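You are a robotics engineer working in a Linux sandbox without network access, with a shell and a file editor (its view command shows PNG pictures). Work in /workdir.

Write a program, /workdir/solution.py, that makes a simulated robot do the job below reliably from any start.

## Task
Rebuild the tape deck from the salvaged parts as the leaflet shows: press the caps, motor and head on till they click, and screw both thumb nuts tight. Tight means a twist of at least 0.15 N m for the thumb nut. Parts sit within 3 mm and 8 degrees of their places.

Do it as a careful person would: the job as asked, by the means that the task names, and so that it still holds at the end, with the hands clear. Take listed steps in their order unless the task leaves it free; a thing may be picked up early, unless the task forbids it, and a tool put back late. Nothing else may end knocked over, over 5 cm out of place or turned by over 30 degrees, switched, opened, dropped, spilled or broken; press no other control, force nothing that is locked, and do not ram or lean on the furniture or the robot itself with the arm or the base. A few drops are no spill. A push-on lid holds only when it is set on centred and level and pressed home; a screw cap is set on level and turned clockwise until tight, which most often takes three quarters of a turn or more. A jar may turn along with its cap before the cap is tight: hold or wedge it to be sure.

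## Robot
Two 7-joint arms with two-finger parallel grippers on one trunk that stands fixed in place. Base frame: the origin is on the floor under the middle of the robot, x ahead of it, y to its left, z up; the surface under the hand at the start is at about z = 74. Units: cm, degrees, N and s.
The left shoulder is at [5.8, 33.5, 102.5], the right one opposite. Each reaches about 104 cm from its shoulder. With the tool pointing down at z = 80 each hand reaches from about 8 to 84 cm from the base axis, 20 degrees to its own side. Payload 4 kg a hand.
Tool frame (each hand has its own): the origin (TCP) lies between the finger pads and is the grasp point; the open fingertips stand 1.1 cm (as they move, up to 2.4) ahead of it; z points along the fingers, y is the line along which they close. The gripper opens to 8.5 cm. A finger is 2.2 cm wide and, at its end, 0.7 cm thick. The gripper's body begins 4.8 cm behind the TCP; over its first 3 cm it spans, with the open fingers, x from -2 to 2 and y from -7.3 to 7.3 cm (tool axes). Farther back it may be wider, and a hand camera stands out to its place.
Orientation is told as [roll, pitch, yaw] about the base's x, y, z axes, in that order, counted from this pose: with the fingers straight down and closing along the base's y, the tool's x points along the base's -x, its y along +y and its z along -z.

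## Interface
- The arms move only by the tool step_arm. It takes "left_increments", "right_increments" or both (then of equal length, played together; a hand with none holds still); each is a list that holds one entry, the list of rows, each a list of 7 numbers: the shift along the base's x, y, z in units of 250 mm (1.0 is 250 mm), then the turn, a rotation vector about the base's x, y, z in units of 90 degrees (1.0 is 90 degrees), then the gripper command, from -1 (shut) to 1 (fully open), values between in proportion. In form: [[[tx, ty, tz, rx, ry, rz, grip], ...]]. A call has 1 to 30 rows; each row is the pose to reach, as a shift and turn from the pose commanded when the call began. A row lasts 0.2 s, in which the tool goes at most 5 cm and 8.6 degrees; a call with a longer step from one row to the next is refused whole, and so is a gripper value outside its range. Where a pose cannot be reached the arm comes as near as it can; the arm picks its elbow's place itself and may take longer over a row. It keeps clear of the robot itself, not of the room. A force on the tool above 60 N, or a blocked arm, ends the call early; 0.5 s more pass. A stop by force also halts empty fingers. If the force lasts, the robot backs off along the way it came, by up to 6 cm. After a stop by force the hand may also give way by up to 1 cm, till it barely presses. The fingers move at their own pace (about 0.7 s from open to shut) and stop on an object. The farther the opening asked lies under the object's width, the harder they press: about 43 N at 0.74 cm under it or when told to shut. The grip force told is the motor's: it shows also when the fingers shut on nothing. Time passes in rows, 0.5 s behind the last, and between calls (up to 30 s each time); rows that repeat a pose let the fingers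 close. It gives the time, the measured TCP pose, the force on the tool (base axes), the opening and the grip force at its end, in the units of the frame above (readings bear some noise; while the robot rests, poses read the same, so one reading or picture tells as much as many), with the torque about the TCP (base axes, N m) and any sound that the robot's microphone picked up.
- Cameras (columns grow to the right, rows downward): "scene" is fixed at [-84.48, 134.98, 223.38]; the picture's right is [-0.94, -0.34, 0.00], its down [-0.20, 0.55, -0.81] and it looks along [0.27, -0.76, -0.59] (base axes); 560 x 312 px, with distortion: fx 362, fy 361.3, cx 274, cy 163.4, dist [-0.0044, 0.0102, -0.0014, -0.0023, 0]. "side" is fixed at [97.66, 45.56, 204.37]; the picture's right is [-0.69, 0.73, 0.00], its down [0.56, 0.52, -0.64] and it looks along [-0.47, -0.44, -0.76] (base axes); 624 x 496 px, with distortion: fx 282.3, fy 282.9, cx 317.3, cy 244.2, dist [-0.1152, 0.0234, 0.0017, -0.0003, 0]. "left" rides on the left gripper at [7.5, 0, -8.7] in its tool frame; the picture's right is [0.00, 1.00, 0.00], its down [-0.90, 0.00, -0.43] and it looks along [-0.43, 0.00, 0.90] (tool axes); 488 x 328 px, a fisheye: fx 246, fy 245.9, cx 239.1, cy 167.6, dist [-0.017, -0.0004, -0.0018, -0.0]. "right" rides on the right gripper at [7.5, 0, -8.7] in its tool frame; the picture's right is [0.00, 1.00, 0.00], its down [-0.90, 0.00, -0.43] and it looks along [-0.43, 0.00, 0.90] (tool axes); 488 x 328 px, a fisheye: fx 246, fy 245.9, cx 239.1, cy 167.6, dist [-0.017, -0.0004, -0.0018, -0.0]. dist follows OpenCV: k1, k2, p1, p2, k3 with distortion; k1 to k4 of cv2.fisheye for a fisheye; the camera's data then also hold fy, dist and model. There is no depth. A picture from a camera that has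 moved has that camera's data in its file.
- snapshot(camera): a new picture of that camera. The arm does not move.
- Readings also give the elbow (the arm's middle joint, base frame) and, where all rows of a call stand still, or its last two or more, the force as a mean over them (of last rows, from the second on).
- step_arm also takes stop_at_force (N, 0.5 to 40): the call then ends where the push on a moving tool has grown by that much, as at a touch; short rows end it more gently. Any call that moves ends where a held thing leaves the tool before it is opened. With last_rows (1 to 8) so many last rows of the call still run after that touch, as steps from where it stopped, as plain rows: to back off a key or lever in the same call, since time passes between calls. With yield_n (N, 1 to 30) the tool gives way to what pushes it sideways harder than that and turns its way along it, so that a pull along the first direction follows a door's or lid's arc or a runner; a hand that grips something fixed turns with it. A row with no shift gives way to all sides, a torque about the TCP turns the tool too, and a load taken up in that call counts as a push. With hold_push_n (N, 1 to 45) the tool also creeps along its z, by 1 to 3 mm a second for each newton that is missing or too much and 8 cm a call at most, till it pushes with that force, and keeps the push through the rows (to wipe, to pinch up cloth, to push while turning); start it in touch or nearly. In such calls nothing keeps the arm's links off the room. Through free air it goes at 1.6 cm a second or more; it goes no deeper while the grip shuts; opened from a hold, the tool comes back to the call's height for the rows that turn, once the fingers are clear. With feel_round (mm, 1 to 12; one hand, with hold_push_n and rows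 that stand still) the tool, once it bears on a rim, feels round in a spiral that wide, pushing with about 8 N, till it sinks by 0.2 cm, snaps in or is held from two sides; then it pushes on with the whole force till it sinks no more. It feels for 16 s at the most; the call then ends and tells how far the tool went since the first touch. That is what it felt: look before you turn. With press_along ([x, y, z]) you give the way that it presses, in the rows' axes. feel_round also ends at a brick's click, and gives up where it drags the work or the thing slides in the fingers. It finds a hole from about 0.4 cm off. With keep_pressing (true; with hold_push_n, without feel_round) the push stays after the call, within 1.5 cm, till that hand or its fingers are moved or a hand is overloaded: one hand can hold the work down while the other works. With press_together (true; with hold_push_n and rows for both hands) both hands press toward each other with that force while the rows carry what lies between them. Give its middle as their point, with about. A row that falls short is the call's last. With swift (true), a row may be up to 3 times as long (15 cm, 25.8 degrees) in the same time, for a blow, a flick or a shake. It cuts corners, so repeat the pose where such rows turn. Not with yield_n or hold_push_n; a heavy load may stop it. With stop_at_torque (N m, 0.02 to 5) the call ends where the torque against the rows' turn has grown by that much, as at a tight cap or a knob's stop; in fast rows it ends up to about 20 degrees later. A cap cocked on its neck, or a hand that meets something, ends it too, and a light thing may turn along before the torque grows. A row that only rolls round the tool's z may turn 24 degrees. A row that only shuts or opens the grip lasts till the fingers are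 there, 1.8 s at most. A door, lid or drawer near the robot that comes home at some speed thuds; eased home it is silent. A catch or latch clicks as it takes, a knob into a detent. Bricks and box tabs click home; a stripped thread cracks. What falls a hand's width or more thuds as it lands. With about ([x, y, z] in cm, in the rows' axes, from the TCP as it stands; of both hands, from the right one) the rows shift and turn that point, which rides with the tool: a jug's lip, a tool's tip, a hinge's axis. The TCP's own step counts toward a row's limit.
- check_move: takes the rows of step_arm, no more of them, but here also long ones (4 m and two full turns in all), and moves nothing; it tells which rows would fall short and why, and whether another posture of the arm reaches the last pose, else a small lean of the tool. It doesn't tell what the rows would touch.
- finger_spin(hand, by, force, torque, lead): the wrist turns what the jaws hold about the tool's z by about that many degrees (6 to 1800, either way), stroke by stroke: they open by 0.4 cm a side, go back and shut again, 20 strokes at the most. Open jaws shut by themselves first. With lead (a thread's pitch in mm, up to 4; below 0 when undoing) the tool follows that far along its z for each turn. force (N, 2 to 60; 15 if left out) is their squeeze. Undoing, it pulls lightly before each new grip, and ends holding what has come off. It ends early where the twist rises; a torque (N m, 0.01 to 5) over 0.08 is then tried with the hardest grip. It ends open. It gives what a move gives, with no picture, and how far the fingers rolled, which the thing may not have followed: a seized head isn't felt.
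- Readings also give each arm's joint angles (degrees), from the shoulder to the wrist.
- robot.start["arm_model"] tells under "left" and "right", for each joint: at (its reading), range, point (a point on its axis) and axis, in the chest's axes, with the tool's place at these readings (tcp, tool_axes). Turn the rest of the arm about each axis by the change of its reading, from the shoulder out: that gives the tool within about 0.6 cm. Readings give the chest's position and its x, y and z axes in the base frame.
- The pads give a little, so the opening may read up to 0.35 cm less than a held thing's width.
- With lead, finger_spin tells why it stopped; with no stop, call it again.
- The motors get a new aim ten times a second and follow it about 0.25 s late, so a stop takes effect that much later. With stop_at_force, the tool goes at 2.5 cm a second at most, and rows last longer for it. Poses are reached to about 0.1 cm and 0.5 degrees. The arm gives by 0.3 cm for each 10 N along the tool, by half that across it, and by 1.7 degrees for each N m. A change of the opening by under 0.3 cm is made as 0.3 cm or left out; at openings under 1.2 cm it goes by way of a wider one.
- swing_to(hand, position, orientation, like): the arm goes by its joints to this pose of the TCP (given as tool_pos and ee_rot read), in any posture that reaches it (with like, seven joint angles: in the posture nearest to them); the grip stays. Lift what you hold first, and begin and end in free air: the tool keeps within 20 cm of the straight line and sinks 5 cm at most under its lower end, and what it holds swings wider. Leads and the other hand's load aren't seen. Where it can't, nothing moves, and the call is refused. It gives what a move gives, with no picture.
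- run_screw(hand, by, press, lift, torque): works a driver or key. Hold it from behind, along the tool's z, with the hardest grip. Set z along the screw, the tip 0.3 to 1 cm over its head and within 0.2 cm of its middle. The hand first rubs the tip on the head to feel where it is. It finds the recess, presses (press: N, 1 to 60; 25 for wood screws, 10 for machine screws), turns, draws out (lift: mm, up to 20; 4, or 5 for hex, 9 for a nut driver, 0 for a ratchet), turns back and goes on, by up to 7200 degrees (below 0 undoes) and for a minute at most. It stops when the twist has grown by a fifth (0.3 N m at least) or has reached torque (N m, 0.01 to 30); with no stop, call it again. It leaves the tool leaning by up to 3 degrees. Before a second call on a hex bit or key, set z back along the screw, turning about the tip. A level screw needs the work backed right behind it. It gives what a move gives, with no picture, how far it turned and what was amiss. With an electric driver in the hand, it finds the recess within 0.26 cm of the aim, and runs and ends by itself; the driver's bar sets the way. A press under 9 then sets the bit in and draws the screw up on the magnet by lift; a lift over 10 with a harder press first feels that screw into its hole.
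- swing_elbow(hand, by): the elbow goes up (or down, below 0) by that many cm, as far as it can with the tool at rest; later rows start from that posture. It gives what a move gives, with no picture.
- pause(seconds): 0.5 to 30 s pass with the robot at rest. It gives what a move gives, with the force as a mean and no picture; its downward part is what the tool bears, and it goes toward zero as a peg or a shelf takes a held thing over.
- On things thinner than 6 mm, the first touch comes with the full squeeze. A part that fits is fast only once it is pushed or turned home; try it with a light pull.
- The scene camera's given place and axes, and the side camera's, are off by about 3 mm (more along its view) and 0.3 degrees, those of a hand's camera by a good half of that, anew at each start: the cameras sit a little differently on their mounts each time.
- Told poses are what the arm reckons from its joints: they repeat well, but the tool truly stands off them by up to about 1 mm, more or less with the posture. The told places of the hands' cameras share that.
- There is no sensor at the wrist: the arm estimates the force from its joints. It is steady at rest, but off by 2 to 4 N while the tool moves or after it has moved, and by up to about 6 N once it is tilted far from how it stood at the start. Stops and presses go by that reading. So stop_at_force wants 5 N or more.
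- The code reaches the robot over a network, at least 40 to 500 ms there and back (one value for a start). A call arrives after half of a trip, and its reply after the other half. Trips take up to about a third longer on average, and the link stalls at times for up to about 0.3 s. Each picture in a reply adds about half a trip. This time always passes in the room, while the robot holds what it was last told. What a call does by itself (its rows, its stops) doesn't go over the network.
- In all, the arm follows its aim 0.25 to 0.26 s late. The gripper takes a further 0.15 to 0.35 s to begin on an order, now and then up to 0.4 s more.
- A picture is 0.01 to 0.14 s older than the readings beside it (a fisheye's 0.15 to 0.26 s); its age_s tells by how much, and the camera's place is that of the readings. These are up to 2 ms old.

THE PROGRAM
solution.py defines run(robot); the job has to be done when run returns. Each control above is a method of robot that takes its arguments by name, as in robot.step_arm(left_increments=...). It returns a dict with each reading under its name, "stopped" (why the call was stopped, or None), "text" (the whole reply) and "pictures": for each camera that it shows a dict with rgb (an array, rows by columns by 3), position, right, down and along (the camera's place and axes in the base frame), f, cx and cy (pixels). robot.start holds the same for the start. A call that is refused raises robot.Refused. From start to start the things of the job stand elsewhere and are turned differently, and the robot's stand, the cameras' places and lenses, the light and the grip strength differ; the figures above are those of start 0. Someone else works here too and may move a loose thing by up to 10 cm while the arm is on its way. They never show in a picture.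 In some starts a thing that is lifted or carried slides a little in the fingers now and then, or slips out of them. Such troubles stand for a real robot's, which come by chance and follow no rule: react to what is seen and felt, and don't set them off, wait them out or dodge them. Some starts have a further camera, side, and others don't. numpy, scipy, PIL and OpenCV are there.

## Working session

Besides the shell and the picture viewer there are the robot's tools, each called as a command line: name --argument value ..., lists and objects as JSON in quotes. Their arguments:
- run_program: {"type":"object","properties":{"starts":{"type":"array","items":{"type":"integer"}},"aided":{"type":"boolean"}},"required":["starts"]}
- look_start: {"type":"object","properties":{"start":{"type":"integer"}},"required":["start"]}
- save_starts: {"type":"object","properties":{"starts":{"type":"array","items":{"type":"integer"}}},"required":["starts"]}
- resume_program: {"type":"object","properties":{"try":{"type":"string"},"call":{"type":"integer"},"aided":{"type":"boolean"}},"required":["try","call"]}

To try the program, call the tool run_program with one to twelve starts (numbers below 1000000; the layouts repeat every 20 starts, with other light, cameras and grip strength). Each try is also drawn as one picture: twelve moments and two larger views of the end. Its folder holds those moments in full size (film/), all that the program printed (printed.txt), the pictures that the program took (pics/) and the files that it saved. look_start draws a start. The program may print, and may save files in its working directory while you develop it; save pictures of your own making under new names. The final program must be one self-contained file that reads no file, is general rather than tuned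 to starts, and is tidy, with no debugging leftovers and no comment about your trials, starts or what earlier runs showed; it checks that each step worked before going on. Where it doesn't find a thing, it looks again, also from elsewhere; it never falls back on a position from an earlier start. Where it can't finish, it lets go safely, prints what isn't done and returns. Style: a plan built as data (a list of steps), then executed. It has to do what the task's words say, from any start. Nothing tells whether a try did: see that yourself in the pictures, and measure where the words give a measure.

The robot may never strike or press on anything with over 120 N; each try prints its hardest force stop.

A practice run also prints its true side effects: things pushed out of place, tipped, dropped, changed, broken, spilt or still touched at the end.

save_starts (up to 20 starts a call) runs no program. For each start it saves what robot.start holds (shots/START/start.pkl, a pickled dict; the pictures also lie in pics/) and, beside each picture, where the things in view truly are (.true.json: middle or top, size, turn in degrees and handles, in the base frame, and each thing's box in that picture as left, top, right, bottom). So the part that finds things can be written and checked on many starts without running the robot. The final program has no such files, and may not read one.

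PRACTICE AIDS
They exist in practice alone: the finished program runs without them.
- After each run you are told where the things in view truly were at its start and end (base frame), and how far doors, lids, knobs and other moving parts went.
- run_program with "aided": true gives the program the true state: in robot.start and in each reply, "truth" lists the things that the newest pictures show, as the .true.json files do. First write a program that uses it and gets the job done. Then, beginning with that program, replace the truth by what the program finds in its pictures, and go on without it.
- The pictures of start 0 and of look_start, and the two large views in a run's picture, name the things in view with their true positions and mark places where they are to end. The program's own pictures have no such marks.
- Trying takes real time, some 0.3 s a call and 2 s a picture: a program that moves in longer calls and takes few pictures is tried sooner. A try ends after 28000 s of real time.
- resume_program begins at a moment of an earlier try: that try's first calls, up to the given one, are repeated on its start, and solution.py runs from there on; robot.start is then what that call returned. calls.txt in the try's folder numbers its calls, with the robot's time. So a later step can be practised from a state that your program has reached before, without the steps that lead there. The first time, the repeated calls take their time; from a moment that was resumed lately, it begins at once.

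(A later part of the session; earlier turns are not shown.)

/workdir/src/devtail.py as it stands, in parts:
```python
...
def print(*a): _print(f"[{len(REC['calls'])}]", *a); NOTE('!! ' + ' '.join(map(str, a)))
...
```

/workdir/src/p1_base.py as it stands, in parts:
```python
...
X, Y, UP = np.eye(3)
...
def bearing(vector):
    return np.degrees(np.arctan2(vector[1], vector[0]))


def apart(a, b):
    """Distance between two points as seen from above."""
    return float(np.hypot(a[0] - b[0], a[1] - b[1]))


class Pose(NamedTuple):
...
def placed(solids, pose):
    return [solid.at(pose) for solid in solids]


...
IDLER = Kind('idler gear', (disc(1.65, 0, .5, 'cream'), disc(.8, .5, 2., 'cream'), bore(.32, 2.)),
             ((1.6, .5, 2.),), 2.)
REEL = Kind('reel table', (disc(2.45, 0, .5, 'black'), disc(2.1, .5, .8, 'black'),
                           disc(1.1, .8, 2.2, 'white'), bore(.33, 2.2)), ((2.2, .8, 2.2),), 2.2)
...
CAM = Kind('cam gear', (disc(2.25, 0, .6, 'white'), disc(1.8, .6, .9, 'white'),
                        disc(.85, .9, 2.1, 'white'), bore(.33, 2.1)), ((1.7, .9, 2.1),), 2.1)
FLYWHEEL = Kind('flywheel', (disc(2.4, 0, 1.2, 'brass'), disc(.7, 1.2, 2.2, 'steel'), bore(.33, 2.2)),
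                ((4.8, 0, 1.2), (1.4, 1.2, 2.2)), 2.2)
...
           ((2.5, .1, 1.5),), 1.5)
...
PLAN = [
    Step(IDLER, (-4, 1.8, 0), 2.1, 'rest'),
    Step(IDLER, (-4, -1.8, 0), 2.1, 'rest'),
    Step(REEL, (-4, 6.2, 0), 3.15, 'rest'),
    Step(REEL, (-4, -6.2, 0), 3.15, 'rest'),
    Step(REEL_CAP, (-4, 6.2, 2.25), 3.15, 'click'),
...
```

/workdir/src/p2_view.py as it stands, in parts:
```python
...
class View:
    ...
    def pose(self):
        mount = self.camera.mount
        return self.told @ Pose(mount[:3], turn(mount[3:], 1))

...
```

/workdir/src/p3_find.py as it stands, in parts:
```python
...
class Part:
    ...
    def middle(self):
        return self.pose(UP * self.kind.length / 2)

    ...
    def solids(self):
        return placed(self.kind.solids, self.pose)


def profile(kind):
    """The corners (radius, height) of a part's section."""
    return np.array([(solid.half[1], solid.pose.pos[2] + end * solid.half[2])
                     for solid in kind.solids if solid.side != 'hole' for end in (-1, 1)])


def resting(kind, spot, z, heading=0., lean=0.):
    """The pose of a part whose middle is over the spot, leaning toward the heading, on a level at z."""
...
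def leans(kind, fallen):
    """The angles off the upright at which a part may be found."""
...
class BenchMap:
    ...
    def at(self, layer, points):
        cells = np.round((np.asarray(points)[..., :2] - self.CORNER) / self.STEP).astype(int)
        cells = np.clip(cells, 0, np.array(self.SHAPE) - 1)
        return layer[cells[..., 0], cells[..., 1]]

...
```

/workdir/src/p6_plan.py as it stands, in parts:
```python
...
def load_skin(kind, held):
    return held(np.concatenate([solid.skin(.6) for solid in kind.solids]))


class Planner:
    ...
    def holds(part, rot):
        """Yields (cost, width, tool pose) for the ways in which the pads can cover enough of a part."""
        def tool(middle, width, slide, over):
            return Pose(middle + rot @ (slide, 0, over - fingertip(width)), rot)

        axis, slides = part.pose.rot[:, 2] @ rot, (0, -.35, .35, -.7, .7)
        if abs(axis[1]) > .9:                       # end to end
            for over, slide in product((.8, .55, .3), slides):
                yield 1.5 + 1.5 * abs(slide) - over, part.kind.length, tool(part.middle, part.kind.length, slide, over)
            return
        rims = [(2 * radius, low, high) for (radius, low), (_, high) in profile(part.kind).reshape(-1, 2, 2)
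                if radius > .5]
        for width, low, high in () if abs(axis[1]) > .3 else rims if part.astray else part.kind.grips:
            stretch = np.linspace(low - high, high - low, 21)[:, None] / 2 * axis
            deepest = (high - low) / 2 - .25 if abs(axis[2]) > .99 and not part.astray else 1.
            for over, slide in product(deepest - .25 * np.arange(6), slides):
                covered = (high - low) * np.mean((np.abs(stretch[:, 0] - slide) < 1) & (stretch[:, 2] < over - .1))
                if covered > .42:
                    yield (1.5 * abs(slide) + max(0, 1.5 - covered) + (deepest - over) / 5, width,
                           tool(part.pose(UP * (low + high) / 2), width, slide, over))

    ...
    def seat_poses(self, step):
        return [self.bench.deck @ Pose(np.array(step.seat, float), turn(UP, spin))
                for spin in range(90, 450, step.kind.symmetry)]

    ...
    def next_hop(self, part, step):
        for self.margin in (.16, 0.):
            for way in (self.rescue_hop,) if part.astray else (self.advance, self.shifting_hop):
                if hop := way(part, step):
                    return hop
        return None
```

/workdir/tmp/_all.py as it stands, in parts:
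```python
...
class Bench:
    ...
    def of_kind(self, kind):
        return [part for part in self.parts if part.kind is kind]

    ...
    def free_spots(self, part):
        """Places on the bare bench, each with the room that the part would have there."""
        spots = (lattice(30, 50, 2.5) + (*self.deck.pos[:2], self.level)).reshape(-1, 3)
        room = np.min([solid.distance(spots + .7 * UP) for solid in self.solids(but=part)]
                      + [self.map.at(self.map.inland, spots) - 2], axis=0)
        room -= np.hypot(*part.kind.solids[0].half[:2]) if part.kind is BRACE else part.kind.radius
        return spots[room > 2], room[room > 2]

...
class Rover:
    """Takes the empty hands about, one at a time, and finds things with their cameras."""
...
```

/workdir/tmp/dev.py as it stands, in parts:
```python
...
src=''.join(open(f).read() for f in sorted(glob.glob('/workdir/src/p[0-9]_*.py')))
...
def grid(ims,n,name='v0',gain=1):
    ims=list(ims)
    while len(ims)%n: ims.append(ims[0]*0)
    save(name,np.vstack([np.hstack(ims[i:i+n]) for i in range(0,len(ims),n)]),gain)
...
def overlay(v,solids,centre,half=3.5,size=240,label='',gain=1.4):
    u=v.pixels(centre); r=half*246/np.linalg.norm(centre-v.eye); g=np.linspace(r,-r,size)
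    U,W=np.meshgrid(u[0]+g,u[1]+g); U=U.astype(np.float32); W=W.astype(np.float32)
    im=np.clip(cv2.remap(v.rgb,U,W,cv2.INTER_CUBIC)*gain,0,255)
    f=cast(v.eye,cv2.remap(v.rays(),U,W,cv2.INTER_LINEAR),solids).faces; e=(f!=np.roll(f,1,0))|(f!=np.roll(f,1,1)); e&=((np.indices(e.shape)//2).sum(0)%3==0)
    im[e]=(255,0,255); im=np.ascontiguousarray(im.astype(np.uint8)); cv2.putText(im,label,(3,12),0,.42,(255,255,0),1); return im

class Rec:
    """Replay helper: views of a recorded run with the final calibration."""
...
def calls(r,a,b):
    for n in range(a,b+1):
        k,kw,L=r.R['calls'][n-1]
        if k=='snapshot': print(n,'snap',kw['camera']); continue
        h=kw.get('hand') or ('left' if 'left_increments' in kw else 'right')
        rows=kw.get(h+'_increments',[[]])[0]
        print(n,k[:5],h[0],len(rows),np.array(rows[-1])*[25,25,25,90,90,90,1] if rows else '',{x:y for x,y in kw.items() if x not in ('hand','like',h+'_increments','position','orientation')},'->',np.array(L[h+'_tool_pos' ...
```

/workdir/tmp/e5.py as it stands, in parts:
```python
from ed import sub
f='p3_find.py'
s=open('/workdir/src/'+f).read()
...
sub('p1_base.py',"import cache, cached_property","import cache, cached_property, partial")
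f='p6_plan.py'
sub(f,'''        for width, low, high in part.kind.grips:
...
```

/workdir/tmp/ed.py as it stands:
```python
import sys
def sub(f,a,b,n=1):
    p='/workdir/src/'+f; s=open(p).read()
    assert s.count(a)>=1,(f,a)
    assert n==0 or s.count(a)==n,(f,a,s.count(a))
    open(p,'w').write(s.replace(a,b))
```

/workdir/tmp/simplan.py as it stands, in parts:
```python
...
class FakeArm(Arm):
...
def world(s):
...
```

```bash
cd /workdir
cd tmp && cat > e6.py <<'E'
from ed import sub
f='p6_plan.py'
sub(f,'''        rims = [(2 * radius, low, high) for (radius, low), (_, high) in profile(part.kind).reshape(-1, 2, 2)
                if radius > .5]
        for width, low, high in () if abs(axis[1]) > .3 else rims if part.astray else part.kind.grips:
            stretch = np.linspace(low - high, high - low, 21)[:, None] / 2 * axis
            deepest = (high - low) / 2 - .25 if abs(axis[2]) > .99 and not part.astray else 1.
''','''        for width, low, high in part.grips if abs(axis[1]) < .3 else ():
            stretch = np.linspace(low - high, high - low, 21)[:, None] / 2 * axis
            deepest = (high - low) / 2 - .25 if axis[2] < -.99 and not part.astray else 1.
''')
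f='p3_find.py'
sub(f,'''        return placed(self.kind.solids, self.pose)
''','''        return placed(self.kind.solids, self.pose)

    @property
    def grips(self):
        """Its usual grips and, unless it stands as it should, its flange."""
        radius, low, high = *profile(self.kind)[0], profile(self.kind)[1, 1]
        needs_flange = (self.astray or self.lean > 1) and 2 * radius > self.kind.grips[0][0] + .5
        return self.kind.grips + ((2 * radius, low, high),) * bool(needs_flange)
''')
E
python3 e6.py; cat > simfall.py <<'E'
from simplan import *
def settle(kind,lean):
    tip={IDLER.name:68,REEL.name:74,CAM.name:75,FLYWHEEL.name:74,NUT.name:66}.get(kind.name,np.degrees(np.arctan2(kind.radius,kind.length/2)))
    if lean<tip-8: return 0.
    L=[l for l in leans(kind,True) if l>0]; return min(L,key=lambda l:abs(l-lean))
s=int(sys.argv[1]); r,B,T=world(s); rng=np.random.default_rng(s)
arms=[FakeArm(a) for a in r.arms.values()]; P=Planner(arms,B); Rv=Rover(arms,B); done=[]
for step in PLAN:
    c=sorted(B.of_kind(step.kind),key=lambda p:p.seen_from+apart(p.middle,B.deck.pos))
    if not c: continue
    part=c[0]; kind=step.kind; out=[]
    for lean0 in leans(kind,True)[1:] if kind not in done and kind is not BRACE and not kind.lies else []:
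        spots,room=B.free_spots(part); near=[q for q in spots if apart(q,B.deck.pos)<35 and B.map.at(B.map.room,q)>4 and q[0]<80]
        part.pose=resting(kind,near[rng.integers(len(near))],B.level,rng.uniform(0,360),lean0); hs=f'{lean0:.0f}:'; t=time.process_time()
        for _ in range(6):
            h=P.next_hop(part,step)
            if h is None: hs+=f'NONE{part.middle[:2]} head {bearing(part.pose.rot[:,2]):.0f}'; break
            if h.final: hs+='F'; break
            new=h.put@h.grasp.held; l=Part(kind,new).lean; l2=settle(kind,l)
            hs+=f'{l:.0f}>{l2:.0f}' +('d%.1f'%(new(load_skin(kind,Pose(np.zeros(3))))[:,2].min()-B.level))+' '
            part.pose=resting(kind,new(UP*kind.length/2),B.level,bearing(new.rot[:,1])-90 if l2<20 else bearing(new.rot[:,2]),l2)
        out.append(hs+f' {time.process_time()-t:.0f}s')
    if out: print(s,kind.name,' | '.join(out),flush=True)
    done.append(kind); B.parts.remove(part); B.wanted.remove(kind); B.fixed=placed(kind.solids,P.seat_poses(step)[0])+B.fixed
E
OMP_NUM_THREADS=1 python3 simfall.py 9 > a.txt & OMP_NUM_THREADS=1 python3 simfall.py 4 > b.txt; wait; cat a.txt b.txt
```

```text
9 idler gear 120:27>0d0.6 F 4s | 180:87>120d0.0 27>0d0.6 F 10s
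9 reel table 128:35>0d0.0 F 3s | 180:87>128d0.0 128>128d0.0 35>0d0.0 F 17s
9 reel cap 90:90>90d0.0 0>0d1.0 F 3s | 180:87>90d0.4 90>90d0.0 0>0d1.0 F 6s
9 cam gear 133:133>133d0.0 40>0d0.0 F 4s | 180:87>133d-0.0 40>0d0.0 F 5s
9 flywheel 90:90>90d-0.0 0>0d1.0 F 3s | 150:57>0d0.0 F 1s | 180:87>90d0.0 0>0d1.0 F 1s
9 pinch roller 90:0>0d0.2 F 2s
9 guide roller 90:90>90d0.0 0>0d0.4 F 4s
9 lower drum 90:0>0d0.7 F 1s | 180:87>90d0.0 0>0d0.7 F 3s
9 upper drum 90:0>0d0.8 F 1s | 180:87>90d0.0 0>0d0.8 F 17s
9 drum cap 90:90>90d0.0 0>0d0.7 F 4s | 180:87>90d0.1 0>0d0.7 F 17s
9 thumb nut 90:0>0d0.6 F 2s | 180:87>90d0.0 90>90d0.0 0>0d0.6 F 20s
4 idler gear 120:120>120d0.0 30>0d0.2 F 8s | 180:87>120d-0.0 27>0d0.6 F 10s
4 reel table 128:35>0d0.0 F 1s | 180:87>128d0.0 35>0d0.0 F 14s
4 reel cap 90:90>90d0.0 0>0d1.0 F 5s | 180:87>90d0.4 0>0d1.0 F 11s
4 cam gear 133:40>0d0.0 F 1s | 180:87>133d0.0 40>0d0.0 F 6s
4 flywheel 90:90>90d0.0 0>0d1.0 F 2s | 150:57>0d0.0 F 0s | 180:87>90d0.0 90>90d0.0 0>0d1.0 F 2s
4 pinch roller 90:0>0d0.2 F 1s
4 guide roller 90:0>0d-0.0 F 3s
4 lower drum 90:0>0d0.7 F 1s | 180:87>90d0.0 0>0d0.7 F 4s
4 upper drum 90:90>90d0.0 0>0d0.8 F 2s | 180:87>90d0.0 0>0d0.8 F 5s
4 drum cap 90:90>90d0.0 0>0d0.7 F 3s | 180:87>90d0.1 90>90d0.0 0>0d0.7 F 12s
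4 thumb nut 90:90>90d0.0 0>0d0.6 F 2s | 180:87>90d0.0 0>0d0.6 F 15s
```

```bash
cd /workdir/tmp && cat > q.py <<'E'
from dev import *
r=Rec('019_start29'); ims=[]
for n,v in r.views.items():
    if 250<n<360:
        T=[(t['centre'],t['tilt']) for t in v.truth or [] if t['name']=='reel cap' and t['centre'][1]<-20 or t['name']=='reel cap' and t['centre'][2]<76]
        print(n,T)
        if T and n>265 and len(ims)<10: ims.append(overlay(v,[],np.array(T[0][0]),3.5,240,str(n)))
grid(ims,5)
calls(r,270,277)
E
OMP_NUM_THREADS=1 python3 q.py | cut -c1-200
```

```text
251 [([40.7, -3.1, 74.6], 180)]
255 [([40.7, -3.1, 74.6], 180)]
269 [([54.5, -47.3, 74.6], 180)]
285 [([54.1, -49.2, 74.6], 0)]
300 [([54.1, -48.7, 74.6], 180)]
309 [([54.1, -48.7, 74.6], 180)]
318 [([54.1, -48.7, 74.6], 180)]
323 [([54.1, -48.7, 74.6], 180)]
332 [([53.7, -48.6, 74.6], 180)]
341 [([53.1, -49.2, 74.6], 180)]
346 [([53.1, -49.2, 74.6], 180)]
270 step_ r 2 [-0.07  0.03  0.01 -0.    0.1  -2.2  -0.27] {} -> [ 57.47 -47.14  82.39] [   0.   -25.1 -179.9] F [ 2.4  2.  -0.9] w 3.07 q [-12  62   0  51   5  92  12]  
271 step_ r 14 [-2.5  -0.04 -5.49  0.   -0.1   0.1  -0.27] {'stop_at_force': 9} -> [ 54.96 -47.25  76.9 ] [   0.   -25.2 -179.9] F [1.6 3.  0.3] w 3.07 q [-13  62   0  60   6  82  11]  
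272 step_ r 2 [ 0.  0.  0.  0.  0.  0. -1.] {} -> [ 54.98 -47.25  76.92] [   0.   -25.1 -179.9] F [1.6 3.2 0.7] w 1.49 q [-13  62   0  60   6  82  11]  
273 step_ r 2 [-0.01  0.07  1.98  0.   -0.1   0.1  -1.  ] {} -> [ 55.   -47.16  78.89] [   0.   -25.1 -179.9] F [-0.2  4.   0.2] w 1.49 q [-13  61   0  60   6  84  11]  
274 step_ r 21 [ -0.94  -2.26   0.01  62.13 -73.65  61.89  -1.  ] {} -> [ 54.04 -49.41  78.86] [  0.5  65.1 -99.3] F [ 2.4  2.6 -0.3] w 1.49 q [-66  84 -51  63  -3  80 119]  
275 step_ r 5 [ 0.02 -0.01 -1.85 -0.06  0.22 -0.05 -1.  ] {'stop_at_force': 8} -> [ 54.11 -49.38  77.04] [  0.4  65.1 -99.5] F [1.  1.1 1.3] w 1.49 q [-66  86 -51  62  -2  79 120]  
276 step_ r 8 [-0.05 -0.04 -0.93 -0.07  0.18  0.06 -1.  ] {'stop_at_force': 8} -> [ 54.07 -49.46  76.08] [  -0.7   65.  -100.5] F [ 2.7  1.3 -0.3] w 1.49 q [-65  87 -50  61  -2  80 120]  
277 step_ r 2 [ 0.    0.    0.    0.    0.    0.   -0.41] {} -> [ 54.07 -49.47  76.09] [  -0.7   65.  -100.5] F [ 2.6  1.2 -0.1] w 2.48 q [-65  87 -50  61  -2  80 120]  
```

View /workdir/tmp/v0.png

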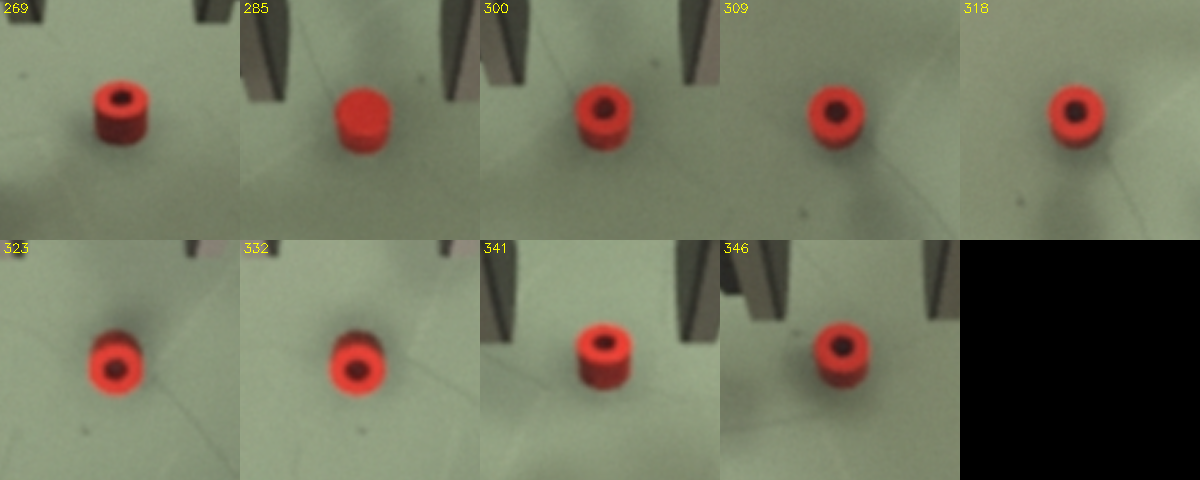

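```bash
cd /workdir && wc -l src/*.py && cat build.sh && cat src/p1_base.py src/p2_view.py
```

```text
    59 src/arm0.py
    50 src/devtail.py
    22 src/e0.py
   238 src/p1_base.py
   272 src/p2_view.py
   314 src/p3_find.py
   204 src/p4_arm.py
   134 src/p5_bench.py
   268 src/p6_plan.py
   169 src/p7_hands.py
   275 src/p8_work.py
    35 src/x_drop.py
     6 src/x_survey.py
  2046 total
#!/bin/sh
# build.sh [dev [extra.py]]
cd /workdir
if [ "$1" = dev ]; then cat src/p[0-9]_*.py src/devtail.py $2 > solution.py; else cat src/p[0-9]_*.py > solution.py; fi
python3 -c "import ast;ast.parse(open('solution.py').read())" && wc -l solution.py
"""Rebuilds the tape deck from its loose parts, in the order of the leaflet.

The hand cameras map the bench, find the chassis and calibrate themselves on the marks of
its plate. PLAN is then worked off: each part is looked at closely, picked, turned upright
or passed on by way of the bench if need be, lowered on to its seat and checked by touch.
Units are cm, degrees and N.
"""
from dataclasses import dataclass
from functools import cache, cached_property, partial
from heapq import heapify, heappop, heappush
from itertools import islice, product
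from typing import NamedTuple

import cv2
import numpy as np
from scipy.optimize import least_squares
from scipy.spatial.transform import Rotation


# ---------------------------------------------------------------- geometry

X, Y, UP = np.eye(3)


def turn(axis, degrees):
    return cv2.Rodrigues(np.asarray(axis, float) * np.radians(degrees))[0]


def wrap(degrees):
    return (degrees + 180.0) % 360.0 - 180.0


def bearing(vector):
    return np.degrees(np.arctan2(vector[1], vector[0]))


def apart(a, b):
    """Distance between two points as seen from above."""
    return float(np.hypot(a[0] - b[0], a[1] - b[1]))


class Pose(NamedTuple):
    pos: np.ndarray
    rot: np.ndarray = np.eye(3)

    def __call__(self, points):
        return np.asarray(points, float) @ self.rot.T + self.pos

    def __matmul__(self, other):
        return Pose(self(other.pos), self.rot @ other.rot)

    def inverse(self):
        return Pose(-self.pos @ self.rot, self.rot.T)

    def shifted(self, by):
        return Pose(self.pos + by, self.rot)


class Solid(NamedTuple):
    """A box, or a cylinder round its z, with the materials of its sides and ends."""
    pose: Pose
    half: np.ndarray
    round: bool
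    side: str = ''
    end: str = ''

    def at(self, pose):
        return self._replace(pose=pose @ self.pose)

    def corners(self):
        return self.pose(np.array(list(product((-1, 1), repeat=3))) * self.half)

    def distance(self, points):
        local = np.abs((points - self.pose.pos) @ self.pose.rot)
        out = local - self.half
        if self.round:
            out[..., :2] = (np.hypot(local[..., 0], local[..., 1]) - self.half[0])[..., None]
            out = out[..., 1:]
        return np.linalg.norm(np.maximum(out, 0), axis=-1) + np.minimum(out.max(-1), 0)

    def skin(self, spacing):
        """Points on the surface."""
        ticks = [np.linspace(-1, 1, int(np.ceil(2 * half / spacing)) + 1) for half in self.half]
        grid = np.array([point for point in product(*ticks) if max(map(abs, point)) == 1])
        if self.round:
            grid[:, :2] *= (np.abs(grid[:, :2]).max(1) / (np.hypot(grid[:, 0], grid[:, 1]) + 1e-9))[:, None]
        return self.pose(grid * self.half)


def block(size_x, size_y, low, high, side='', end='', at=(0, 0)):
    middle = Pose(np.array([*at, (low + high) / 2], float))
    return Solid(middle, np.array([size_x, size_y, high - low]) / 2, False, side, end or side)


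def disc(radius, low, high, side='', end='', at=(0, 0)):
    return block(2 * radius, 2 * radius, low, high, side, end, at)._replace(round=True)


def bore(radius, height, at=(0, 0)):
    return disc(radius, -0.01, height + 0.01, 'hole', at=at)


def placed(solids, pose):
    return [solid.at(pose) for solid in solids]


# ---------------------------------------------------------------- the kit, as the leaflet shows it

class Kind(NamedTuple):
    """A part in its own frame: z up as it sits in the deck, the origin in its underside."""
    name: str
    solids: tuple
    grips: tuple            # (width, lowest, highest) of each stretch that the jaws may hold
    height: float           # of the face that is pressed or felt
    lies: bool = False      # comes lying on its side
    symmetry: int = 15      # a turn about its z that changes nothing
    straddle: float = .95   # the opening at which the fingertips press it, clear of its pin

    @property
    def radius(self):
        return max(solid.half[1] for solid in self.solids)

    @property
    def length(self):
        return max(solid.pose.pos[2] + solid.half[2] for solid in self.solids)


IDLER = Kind('idler gear', (disc(1.65, 0, .5, 'cream'), disc(.8, .5, 2., 'cream'), bore(.32, 2.)),
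             ((1.6, .5, 2.),), 2.)
REEL = Kind('reel table', (disc(2.45, 0, .5, 'black'), disc(2.1, .5, .8, 'black'),
                           disc(1.1, .8, 2.2, 'white'), bore(.33, 2.2)), ((2.2, .8, 2.2),), 2.2)
REEL_CAP = Kind('reel cap', (disc(.8, 0, 1.3, 'red'), bore(.3, .9)), ((1.6, 0, 1.3),), 1.3, straddle=0)
MOTOR = Kind('motor', (disc(1.25, 0, .4, 'black'), disc(1.24, .4, 2.8, 'steel'),
                       disc(.1, 2.8, 3.6, 'steel')), ((2.5, .75, 2.8),), 2.8, lies=True)
CAM = Kind('cam gear', (disc(2.25, 0, .6, 'white'), disc(1.8, .6, .9, 'white'),
                        disc(.85, .9, 2.1, 'white'), bore(.33, 2.1)), ((1.7, .9, 2.1),), 2.1)
FLYWHEEL = Kind('flywheel', (disc(2.4, 0, 1.2, 'brass'), disc(.7, 1.2, 2.2, 'steel'), bore(.33, 2.2)),
                ((4.8, 0, 1.2), (1.4, 1.2, 2.2)), 2.2)
HEAD = Kind('audio head', (block(1.6, 1.6, 0, 1.3, 'blue'), block(1.5, 1.5, 1.3, 2.6, 'steel')),
            ((1.6, .75, 2.6),), 2.6, lies=True, symmetry=90, straddle=0)
PINCH = Kind('pinch roller', (disc(.95, 0, 2.1, 'black'), bore(.3, 2.1)), ((1.9, 0, 2.1),), 2.1)
GUIDE = Kind('guide roller', (disc(.75, 0, .25, 'brass'), disc(.68, .25, 2.15, 'white'),
                              disc(.75, 2.15, 2.4, 'brass'), bore(.29, 2.4)), ((1.5, 0, 2.4),), 2.4)
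LOWER_DRUM = Kind('lower drum', (disc(2.7, 0, 1.8, 'steel'), bore(.44, 1.8)), ((5.4, 0, 1.8),), 1.8, straddle=1.6)
UPPER_DRUM = Kind('upper drum', (disc(2.7, 0, 1.55, 'steel'), disc(2., 1.55, 1.6, 'green'),
                                 bore(.44, 1.6)), ((5.4, 0, 1.6),), 1.6, straddle=1.6)
DRUM_CAP = Kind('drum cap', (disc(1.1, 0, 1.4, 'yellow'), bore(.38, 1.)), ((2.2, 0, 1.4),), 1.4, straddle=0)
BRACE = Kind('cross brace', (block(26, 2, 0, .8, 'steel'), bore(.36, .8, (-11.8, 0)),
                             bore(.36, .8, (11.8, 0))), ((2., -.55, .8),), .8, symmetry=180)
NUT = Kind('thumb nut', (disc(.8, 0, .3, 'brass'), disc(1.27, .3, 1.5, 'brass'), bore(.33, 1.5)),
           ((2.5, .1, 1.5),), 1.5)


class Step(NamedTuple):
    """One part and its seat in the chassis frame (origin: the middle of the plate's top)."""
    kind: Kind
    seat: tuple             # where the part's origin ends
    rim: float              # height of the pin's tip or the socket's rim
    finish: str             # 'rest', 'click' or 'screw'

    @property
    def entry(self):
        """How far the part sinks from where it meets the rim."""
        return self.rim - self.seat[2]


PLAN = [
    Step(IDLER, (-4, 1.8, 0), 2.1, 'rest'),
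    Step(IDLER, (-4, -1.8, 0), 2.1, 'rest'),
    Step(REEL, (-4, 6.2, 0), 3.15, 'rest'),
    Step(REEL, (-4, -6.2, 0), 3.15, 'rest'),
    Step(REEL_CAP, (-4, 6.2, 2.25), 3.15, 'click'),
    Step(REEL_CAP, (-4, -6.2, 2.25), 3.15, 'click'),
    Step(MOTOR, (0, 10.5, 0), .7, 'click'),
    Step(CAM, (5.4, 9.5, 0), 2.2, 'rest'),
    Step(FLYWHEEL, (5.6, -10, 0), 3., 'rest'),
    Step(HEAD, (6.2, -4.8, 0), .7, 'click'),
    Step(PINCH, (.45, -9.8, 0), 2.4, 'rest'),
    Step(GUIDE, (1.8, 5.8, 0), 2.55, 'rest'),
    Step(GUIDE, (1.8, -4.8, 0), 2.55, 'rest'),
    Step(LOWER_DRUM, (4.4, .5, 0), 4.45, 'rest'),
    Step(UPPER_DRUM, (4.4, .5, 1.8), 4.45, 'rest'),
    Step(DRUM_CAP, (4.4, .5, 3.45), 4.45, 'click'),
    Step(BRACE, (-4, 0, 4.), 5.9, 'rest'),
    Step(NUT, (-4, 11.8, 4.8), 5.9, 'screw'),
    Step(NUT, (-4, -11.8, 4.8), 5.9, 'screw'),
]
KINDS = list({step.kind.name: step.kind for step in PLAN}.values())

PLATE_HEIGHT = 2.6
BOARD = block(19.6, 29.6, -PLATE_HEIGHT, -1.3)
CHASSIS = (
    [BOARD, block(17, 26, -1.3, 0), disc(1.6, 0, .7, at=(0, 10.5)),
     block(2.25, 2.25, 0, .7, at=(6.2, -4.8))]
    + [disc(radius, 0, top, at=(-4, y)) for y in (-11.8, 11.8) for radius, top in ((.6, 4.), (.25, 5.9))]
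    + [disc(.3, 0, step.rim, at=step.seat[:2]) for step in PLAN if step.seat[2] == 0 and step.rim > 1])
CRADLE_HEIGHT = 1.4     # the brace comes lying on a cradle
CRADLE = ([block(1.2, 4.2, -CRADLE_HEIGHT, 0, at=(x, 0)) for x in (-6.5, 6.5)]
          + [block(13, 1.6, -CRADLE_HEIGHT, -.8)])

# Dark marks on the plate: x, y and half the length of a slot (0 for a dot).
MARKS = np.array([
    (7.01, 9.41, 0), (6.01, 9.26, 0), (4.73, 2.58, 0), (4.3, -.47, 0), (5.29, -1.4, 0), (6.19, -7.31, 0),
    (-.04, -7.66, 0), (-1.49, -.34, 0), (-3.58, -2.3, 0), (-2.87, -10.89, 0), (-4.28, -9.11, 0),
    (-6.56, 4.31, 0), (6.79, 7.05, .375), (3.07, 5.32, .375), (-.19, 3.34, .375), (-2.44, 5, .375),
    (2.44, -4.78, .375), (1.41, -3.67, .375), (.63, -5, .375), (.92, -8.76, .375), (-1.77, -9.46, .375),
    (-5.37, -4.48, .375), (-5.9, 6.72, .375)])


# ---------------------------------------------------------------- the gripper's shape

def fingertip(opening):
    """How far the fingertips stand ahead of the TCP."""
    return np.sqrt(5.7 ** 2 - (opening / 2 - .6) ** 2) - 3.28


def finger_solids(opening):
    """Pads, ribs, knuckles and links in the tool frame."""
    tip, gap, solids = fingertip(opening), opening / 2, []
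    for inner, outer, wide, low, high in ((gap, gap + .75, 2.2, tip - .8, tip),
                                          (gap, gap + 1.4, 2.2, tip - 3.8, tip - .8),
                                          (gap, min(gap + 3.5, 7.3), 3.2, tip - 5.2, tip - 3.8),
                                          (min(gap, 1.6), min(gap + 5.2, 7.3), 3.9, -5.2, tip - 5.2)):
        solids += [block(wide, outer - inner, low, high, at=(0, side * (inner + outer) / 2))
                   for side in (-1, 1)]
    return solids


BODY = [block(4, 14.6, -7.8, -5.2), block(7.4, 5, -11.5, -7.2, at=(6, 0)), disc(4.2, -11.5, -7.8)]
WRIST = disc(4.9, -37, -11.5)


@cache
def hand_skin(*openings):
    """Points on the fingers at each of these openings, and on the body, the camera and the wrist."""
    fingers = [solid.skin(.55 if number < 4 else 1.) for opening in openings
               for number, solid in enumerate(finger_solids(opening))]
    return np.concatenate(fingers + [solid.skin(1.1) for solid in BODY] + [WRIST.skin(1.5)])


# ---------------------------------------------------------------- pictures

class Hits(NamedTuple):
    faces: np.ndarray       # 0 for none, else 1 + 3 * solid + axis of the face; negative in a backdrop
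    depths: np.ndarray


def cast(eye, rays, solids, backdrop=None):
    """Which face each ray meets first, and how far away."""
    nearest = backdrop.depths.copy() if backdrop else np.full(rays.shape[:-1], np.inf, np.float32)
    faces = -backdrop.faces if backdrop else np.zeros(rays.shape[:-1], np.int16)
    flat = rays.reshape(-1, 3).T
    for number, solid in enumerate(solids):
        origin = ((eye - solid.pose.pos) @ solid.pose.rot).astype(np.float32)
        way = (solid.pose.rot.T.astype(np.float32) @ flat).reshape(3, *nearest.shape)
        half = solid.half.astype(np.float32)
        with np.errstate(divide='ignore', invalid='ignore'):
            spans = {axis: (-origin[axis] / way[axis], half[axis] / np.abs(way[axis]))
                     for axis in ((2,) if solid.round else (0, 1, 2))}
            if solid.round:
                level = way[0] ** 2 + way[1] ** 2
                miss = origin[0] * way[1] - origin[1] * way[0]
                spans[0] = (-(origin[0] * way[0] + origin[1] * way[1]) / level,
                            np.sqrt(half[0] ** 2 * level - miss ** 2) / level)
            enter = np.max([middle - span for middle, span in spans.values()], axis=0)
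            leave = np.min([middle + span for middle, span in spans.values()], axis=0)
            hit = (enter < leave) & (enter > 0) & (enter < nearest)
            for axis, (middle, span) in spans.items():
                faces[hit & (middle - span == enter)] = 1 + 3 * number + axis
        nearest[hit] = enter[hit]
    return Hits(faces, nearest)


def blur(image, sigma):
    return cv2.GaussianBlur(np.asarray(image, np.float32), (0, 0), sigma)


def grow(mask, pixels):
    shape = cv2.getStructuringElement(cv2.MORPH_ELLIPSE, (2 * pixels + 1,) * 2)
    return cv2.dilate(mask.astype(np.uint8), shape) > 0


def shrink(mask, pixels):
    return ~grow(~mask, pixels)


def peak(scores):
    return np.unravel_index(np.argmax(scores), scores.shape)


def lattice(half_x, half_y, step):
    """Level points round the origin; x grows with the rows and y with the columns."""
    x, y = (np.arange(-round(half / step), round(half / step) + 1) * step for half in (half_x, half_y))
    return np.stack(np.broadcast_arrays(x[:, None], y[None], 0.), -1)


class Camera:
    """A hand's fisheye, with the correction to its told mount and the tint that it gives the bench."""

    def __init__(self, picture):
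        self.focal = np.array([picture['f'], picture['fy']])
        self.centre = np.array([picture['cx'], picture['cy']])
        self.series = np.r_[np.array(picture['dist'])[3::-1], 1.]
        self.mount = np.zeros(6)
        self.tint = None
        rows, columns = picture['rgb'].shape[:2]
        offsets = (np.stack(np.meshgrid(np.arange(columns), np.arange(rows)), -1) - self.centre) / self.focal
        angle = bent = np.maximum(np.linalg.norm(offsets, axis=-1), 1e-9)
        for _ in range(6):
            angle = bent / np.polyval(self.series, angle ** 2)
        self.rays = np.dstack([offsets * (np.sin(angle) / bent)[..., None], np.cos(angle)]).astype(np.float32)
        self.lit = bent * self.focal[0] < columns / 2 - 8

    def pixels(self, local):
        off = np.maximum(np.hypot(local[..., 0], local[..., 1]), 1e-9)
        angle = np.arctan2(off, local[..., 2])
        scale = angle * np.polyval(self.series, np.minimum(angle, 1.6) ** 2) / off
        return local[..., :2] * scale[..., None] * self.focal + self.centre


class View:
    """One picture from a hand camera, with the tool's pose and opening when it was taken."""

    def __init__(self, camera, picture, offset, tool, opening):
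        self.camera, self.tool, self.opening = camera, tool, opening
        self.rgb = np.asarray(picture['rgb'], np.float32)
        axes = np.array([picture['right'], picture['down'], picture['along']]).T
        self.told = Pose(picture['position'] + offset, Rotation.from_matrix(axes).as_matrix())

    @property
    def pose(self):
        mount = self.camera.mount
        return self.told @ Pose(mount[:3], turn(mount[3:], 1))

    @property
    def eye(self):
        return self.pose.pos

    def pixels(self, points):
        return self.camera.pixels(self.pose.inverse()(points))

    def rays(self, window=np.s_[:, :]):
        return self.camera.rays[window] @ self.pose.rot.T.astype(np.float32)

    def on_level(self, window, z):
        """Where the rays of some pixels meet the height z."""
        rays = self.rays(window)
        return self.eye + rays * ((z - self.eye[2]) / np.minimum(rays[..., 2:], -1e-3))

    def sample(self, image, points, smooth=cv2.INTER_LINEAR):
        at = self.pixels(points).astype(np.float32)
        return cv2.remap(np.asarray(image, np.float32), at[..., 0], at[..., 1], smooth)

    def window(self, points, margin):
        at = self.pixels(points).reshape(-1, 2)
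        size = self.rgb.shape[1::-1]
        low = np.clip(at.min(0) - margin, 0, size).astype(int)
        high = np.clip(at.max(0) + margin + 1, 0, size).astype(int)
        return np.s_[low[1]:high[1], low[0]:high[0]]

    def outline(self, solids):
        """The pixels that these solids cover."""
        covered = np.zeros(self.rgb.shape[:2], bool)
        for solid in solids:
            corners = solid.corners()
            window = self.window((corners[:, None] + corners[None]) / 2, 5)
            if covered[window].size:
                covered[window] |= cast(self.eye, self.rays(window), [solid]).faces > 0
        return covered

    @cached_property
    def clear(self):
        """The pixels that show the room, not the gripper or the lens's rim."""
        lit = self.camera.lit.copy()
        lit[[0, -1]] = False
        return lit & ~grow(self.outline(placed(finger_solids(self.opening) + BODY[:1], self.tool)), 3)

    def sees(self, point):
        return self.sample(self.clear, np.reshape(point, (1, -1, 3)))[0] > .99

    @cached_property
    def colour(self):
        """Log brightness, red to green and blue to green."""
        red, green, blue = np.log(blur(self.rgb, .8) + 4).transpose(2, 0, 1)
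        return np.dstack([green, red - green, blue - green])

    @cached_property
    def tone(self):
        """The colour relative to that of the bare bench round about."""
        bench = self.clear & (np.linalg.norm(self.colour[..., 1:] - self.camera.tint, axis=-1) < .07)
        usual = np.r_[np.median(self.colour[bench, 0]) if bench.any() else 4.6, self.camera.tint]
        bench = shrink(bench & (np.abs(self.colour[..., 0] - usual[0]) < .7), 2)
        near = blur(self.colour * bench[..., None], 10) + .01 * usual
        return (self.colour - near / (blur(bench, 10) + .01)[..., None]).astype(np.float32)

    @cached_property
    def bare(self):
        """The pixels that look like the bare bench."""
        light, red, blue = self.tone.transpose(2, 0, 1)
        return self.clear & (np.hypot(red, blue) < .085) & (light > -.6) & (light < .3)

    def same_as(self, earlier, z):
        """The pixels that show what an earlier view from the same place showed, but for some shade."""
        old, nearby = earlier.sample(earlier.colour, self.on_level(np.s_[:, :], z)), np.ones((3, 3))
        change = self.colour - np.clip(self.colour, cv2.erode(old, nearby), cv2.dilate(old, nearby))
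        return (np.hypot(change[..., 1], change[..., 2]) < .05) & (np.abs(change[..., 0] + .05) < .13)

    def jaw_middle(self):
        """How far along the tool's y the fingers have closed off centre, by their mirror line."""
        step, slack = .03, 20
        flank = lattice(1.5, self.opening / 2 + 1.8, step)[..., ::-1] + (1.1, 0, -1.5)
        edges = np.abs(cv2.Sobel(self.sample(self.colour[..., 0], self.tool(flank)), cv2.CV_32F, 1, 0))
        scores = cv2.matchTemplate(edges, edges[:, ::-1][:, slack:-slack].copy(), cv2.TM_CCOEFF_NORMED)[0]
        return (np.argmax(scores) - slack) * step / 2


def bench_tint(views, z):
    """The commonest tint of what lies below the camera."""
    tints = np.concatenate([view.colour[view.clear & (view.rays()[..., 2] < -.6)
                                        & (view.on_level(np.s_[:, :], z)[..., 0] > 25)][:, 1:]
                            for view in views])
    counts, red, blue = np.histogram2d(*tints.T, bins=200, range=[(-1, 1)] * 2)
    row, column = peak(blur(counts, 1.5))
    return np.array([red[row], blue[column]]) + .005


# ---------------------------------------------------------------- finding the chassis

def mark_shade(points, marks):
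    """1 where the plate's marks are, 0 elsewhere."""
    dx = points[..., 0, None] - marks[:, 0]
    dy = np.maximum(np.abs(points[..., 1, None] - marks[:, 1]) - marks[:, 2], 0)
    edge = np.hypot(dx, dy) - np.where(marks[:, 2] > 0, .175, .225)
    return np.clip(.5 - edge.min(-1) / .2, 0, 1).astype(np.float32)


def match_plate(view, guess):
    """Lays the pattern of marks and sockets over one view near a guess; gives (likeness, pose)."""
    step, slack = .1, 20
    face = lattice(8, 12.5, step)
    pattern = mark_shade(face, MARKS)
    for socket in CHASSIS[2:4]:
        depth = socket._replace(half=socket.half + 9 * UP).distance(face)
        pattern[(depth < 0) & (depth > -.4)] = 1
    pattern = blur(pattern, 1) - blur(pattern, 6)
    light, best = view.colour[..., 0], (0., guess)
    for yaw in np.r_[-6:7:1.5, 174:187:1.5]:
        pose = guess @ Pose(np.zeros(3), turn(UP, yaw))
        points = pose(lattice(8 + slack * step, 12.5 + slack * step, step))
        plate = view.sample(light, points)
        dark = np.clip(blur(plate, 6) - plate, -.1, .3) * shrink(view.sample(view.clear, points) > .99, 6)
        scores = cv2.matchTemplate(dark.astype(np.float32), pattern, cv2.TM_CCOEFF_NORMED)
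        row, column = peak(scores)
        if scores[row, column] > best[0]:
            best = (scores[row, column], Pose(pose([(row - slack) * step, (column - slack) * step, 0]), pose.rot))
    return best


def find_marks(view, deck):
    """The marks that a view shows near where the chassis's pose puts them: (point, pixel) pairs."""
    step, slack, found = .04, 9, []
    light = view.rgb.mean(-1)
    for x, y, long in MARKS:
        patch = deck(lattice(.48 + slack * step, .48 + long + slack * step, step) + (x, y, 0))
        if not view.sees(patch[::8, ::8]).all():
            continue
        shade = blur(mark_shade(lattice(.48, .48 + long, step), np.array([(0, 0, long)])), 1.2)
        scores = cv2.matchTemplate(view.sample(light, patch, cv2.INTER_CUBIC), -shade, cv2.TM_CCOEFF_NORMED)
        row, column = peak(scores)
        if scores[row, column] < .82 or not (0 < row < 2 * slack and 0 < column < 2 * slack):
            continue
        lines = scores[row - 1:row + 2, column], scores[row, column - 1:column + 2]
        fine = [(a - c) / (2 * (a - 2 * b + c)) for a, b, c in lines]
        off = (np.array([row, column]) + fine - slack) * step
        found.append(((x, y, 0), view.pixels(deck([x + off[0], y + off[1], 0]))))
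    return found


def deck_error(view, deck):
    """How far the plate's marks appear from where the chassis's pose puts them."""
    errors = []
    for mark, pixel in find_marks(view, deck):
        here, *beside = view.pixels(deck(mark) + np.array([0 * X, X, Y]) / 10)
        errors.append(np.r_[np.linalg.solve((beside - here).T, pixel - here) / 10, 0])
    return np.median(errors, axis=0) * len(errors) / (len(errors) + 1) if errors else np.zeros(3)


def calibrate(sightings, deck, height_doubt):
    """Fits the chassis's pose and the camera's mount to (view, marks) pairs; gives the pose, or None."""
    sightings = [(view, *map(np.array, zip(*marks))) for view, marks in sightings if len(marks) >= 6]
    if len(sightings) < 4:
        return None
    camera = sightings[0][0].camera
    doubt = np.r_[.16, .16, .3, .17, .17, .17, 9, 9, height_doubt, .1, .1, 9, [.02] * 3 * len(sightings)]

    def moved(values):
        return Pose(deck.pos + values[6:9], turn(values[9:12], 1) @ deck.rot)

    def misfit(values):
        camera.mount = values[:6]
        errors = [view.pixels(moved(values)(points) + wobble) - pixels
                  for (view, points, pixels), wobble in zip(sightings, values[12:].reshape(-1, 3))]
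        errors = np.concatenate(errors).ravel() / .25
        return np.r_[errors / (1 + errors ** 2 / 4) ** .25, values / doubt]

    fit = least_squares(misfit, np.r_[camera.mount, np.zeros(len(doubt) - 6)])
    camera.mount = fit.x[:6]
    if np.median(np.abs(fit.fun[:-len(doubt)])) > 1.5:
        return None
    return Pose(moved(fit.x).pos, turn(UP, bearing(moved(fit.x).rot[:, 0])))
```

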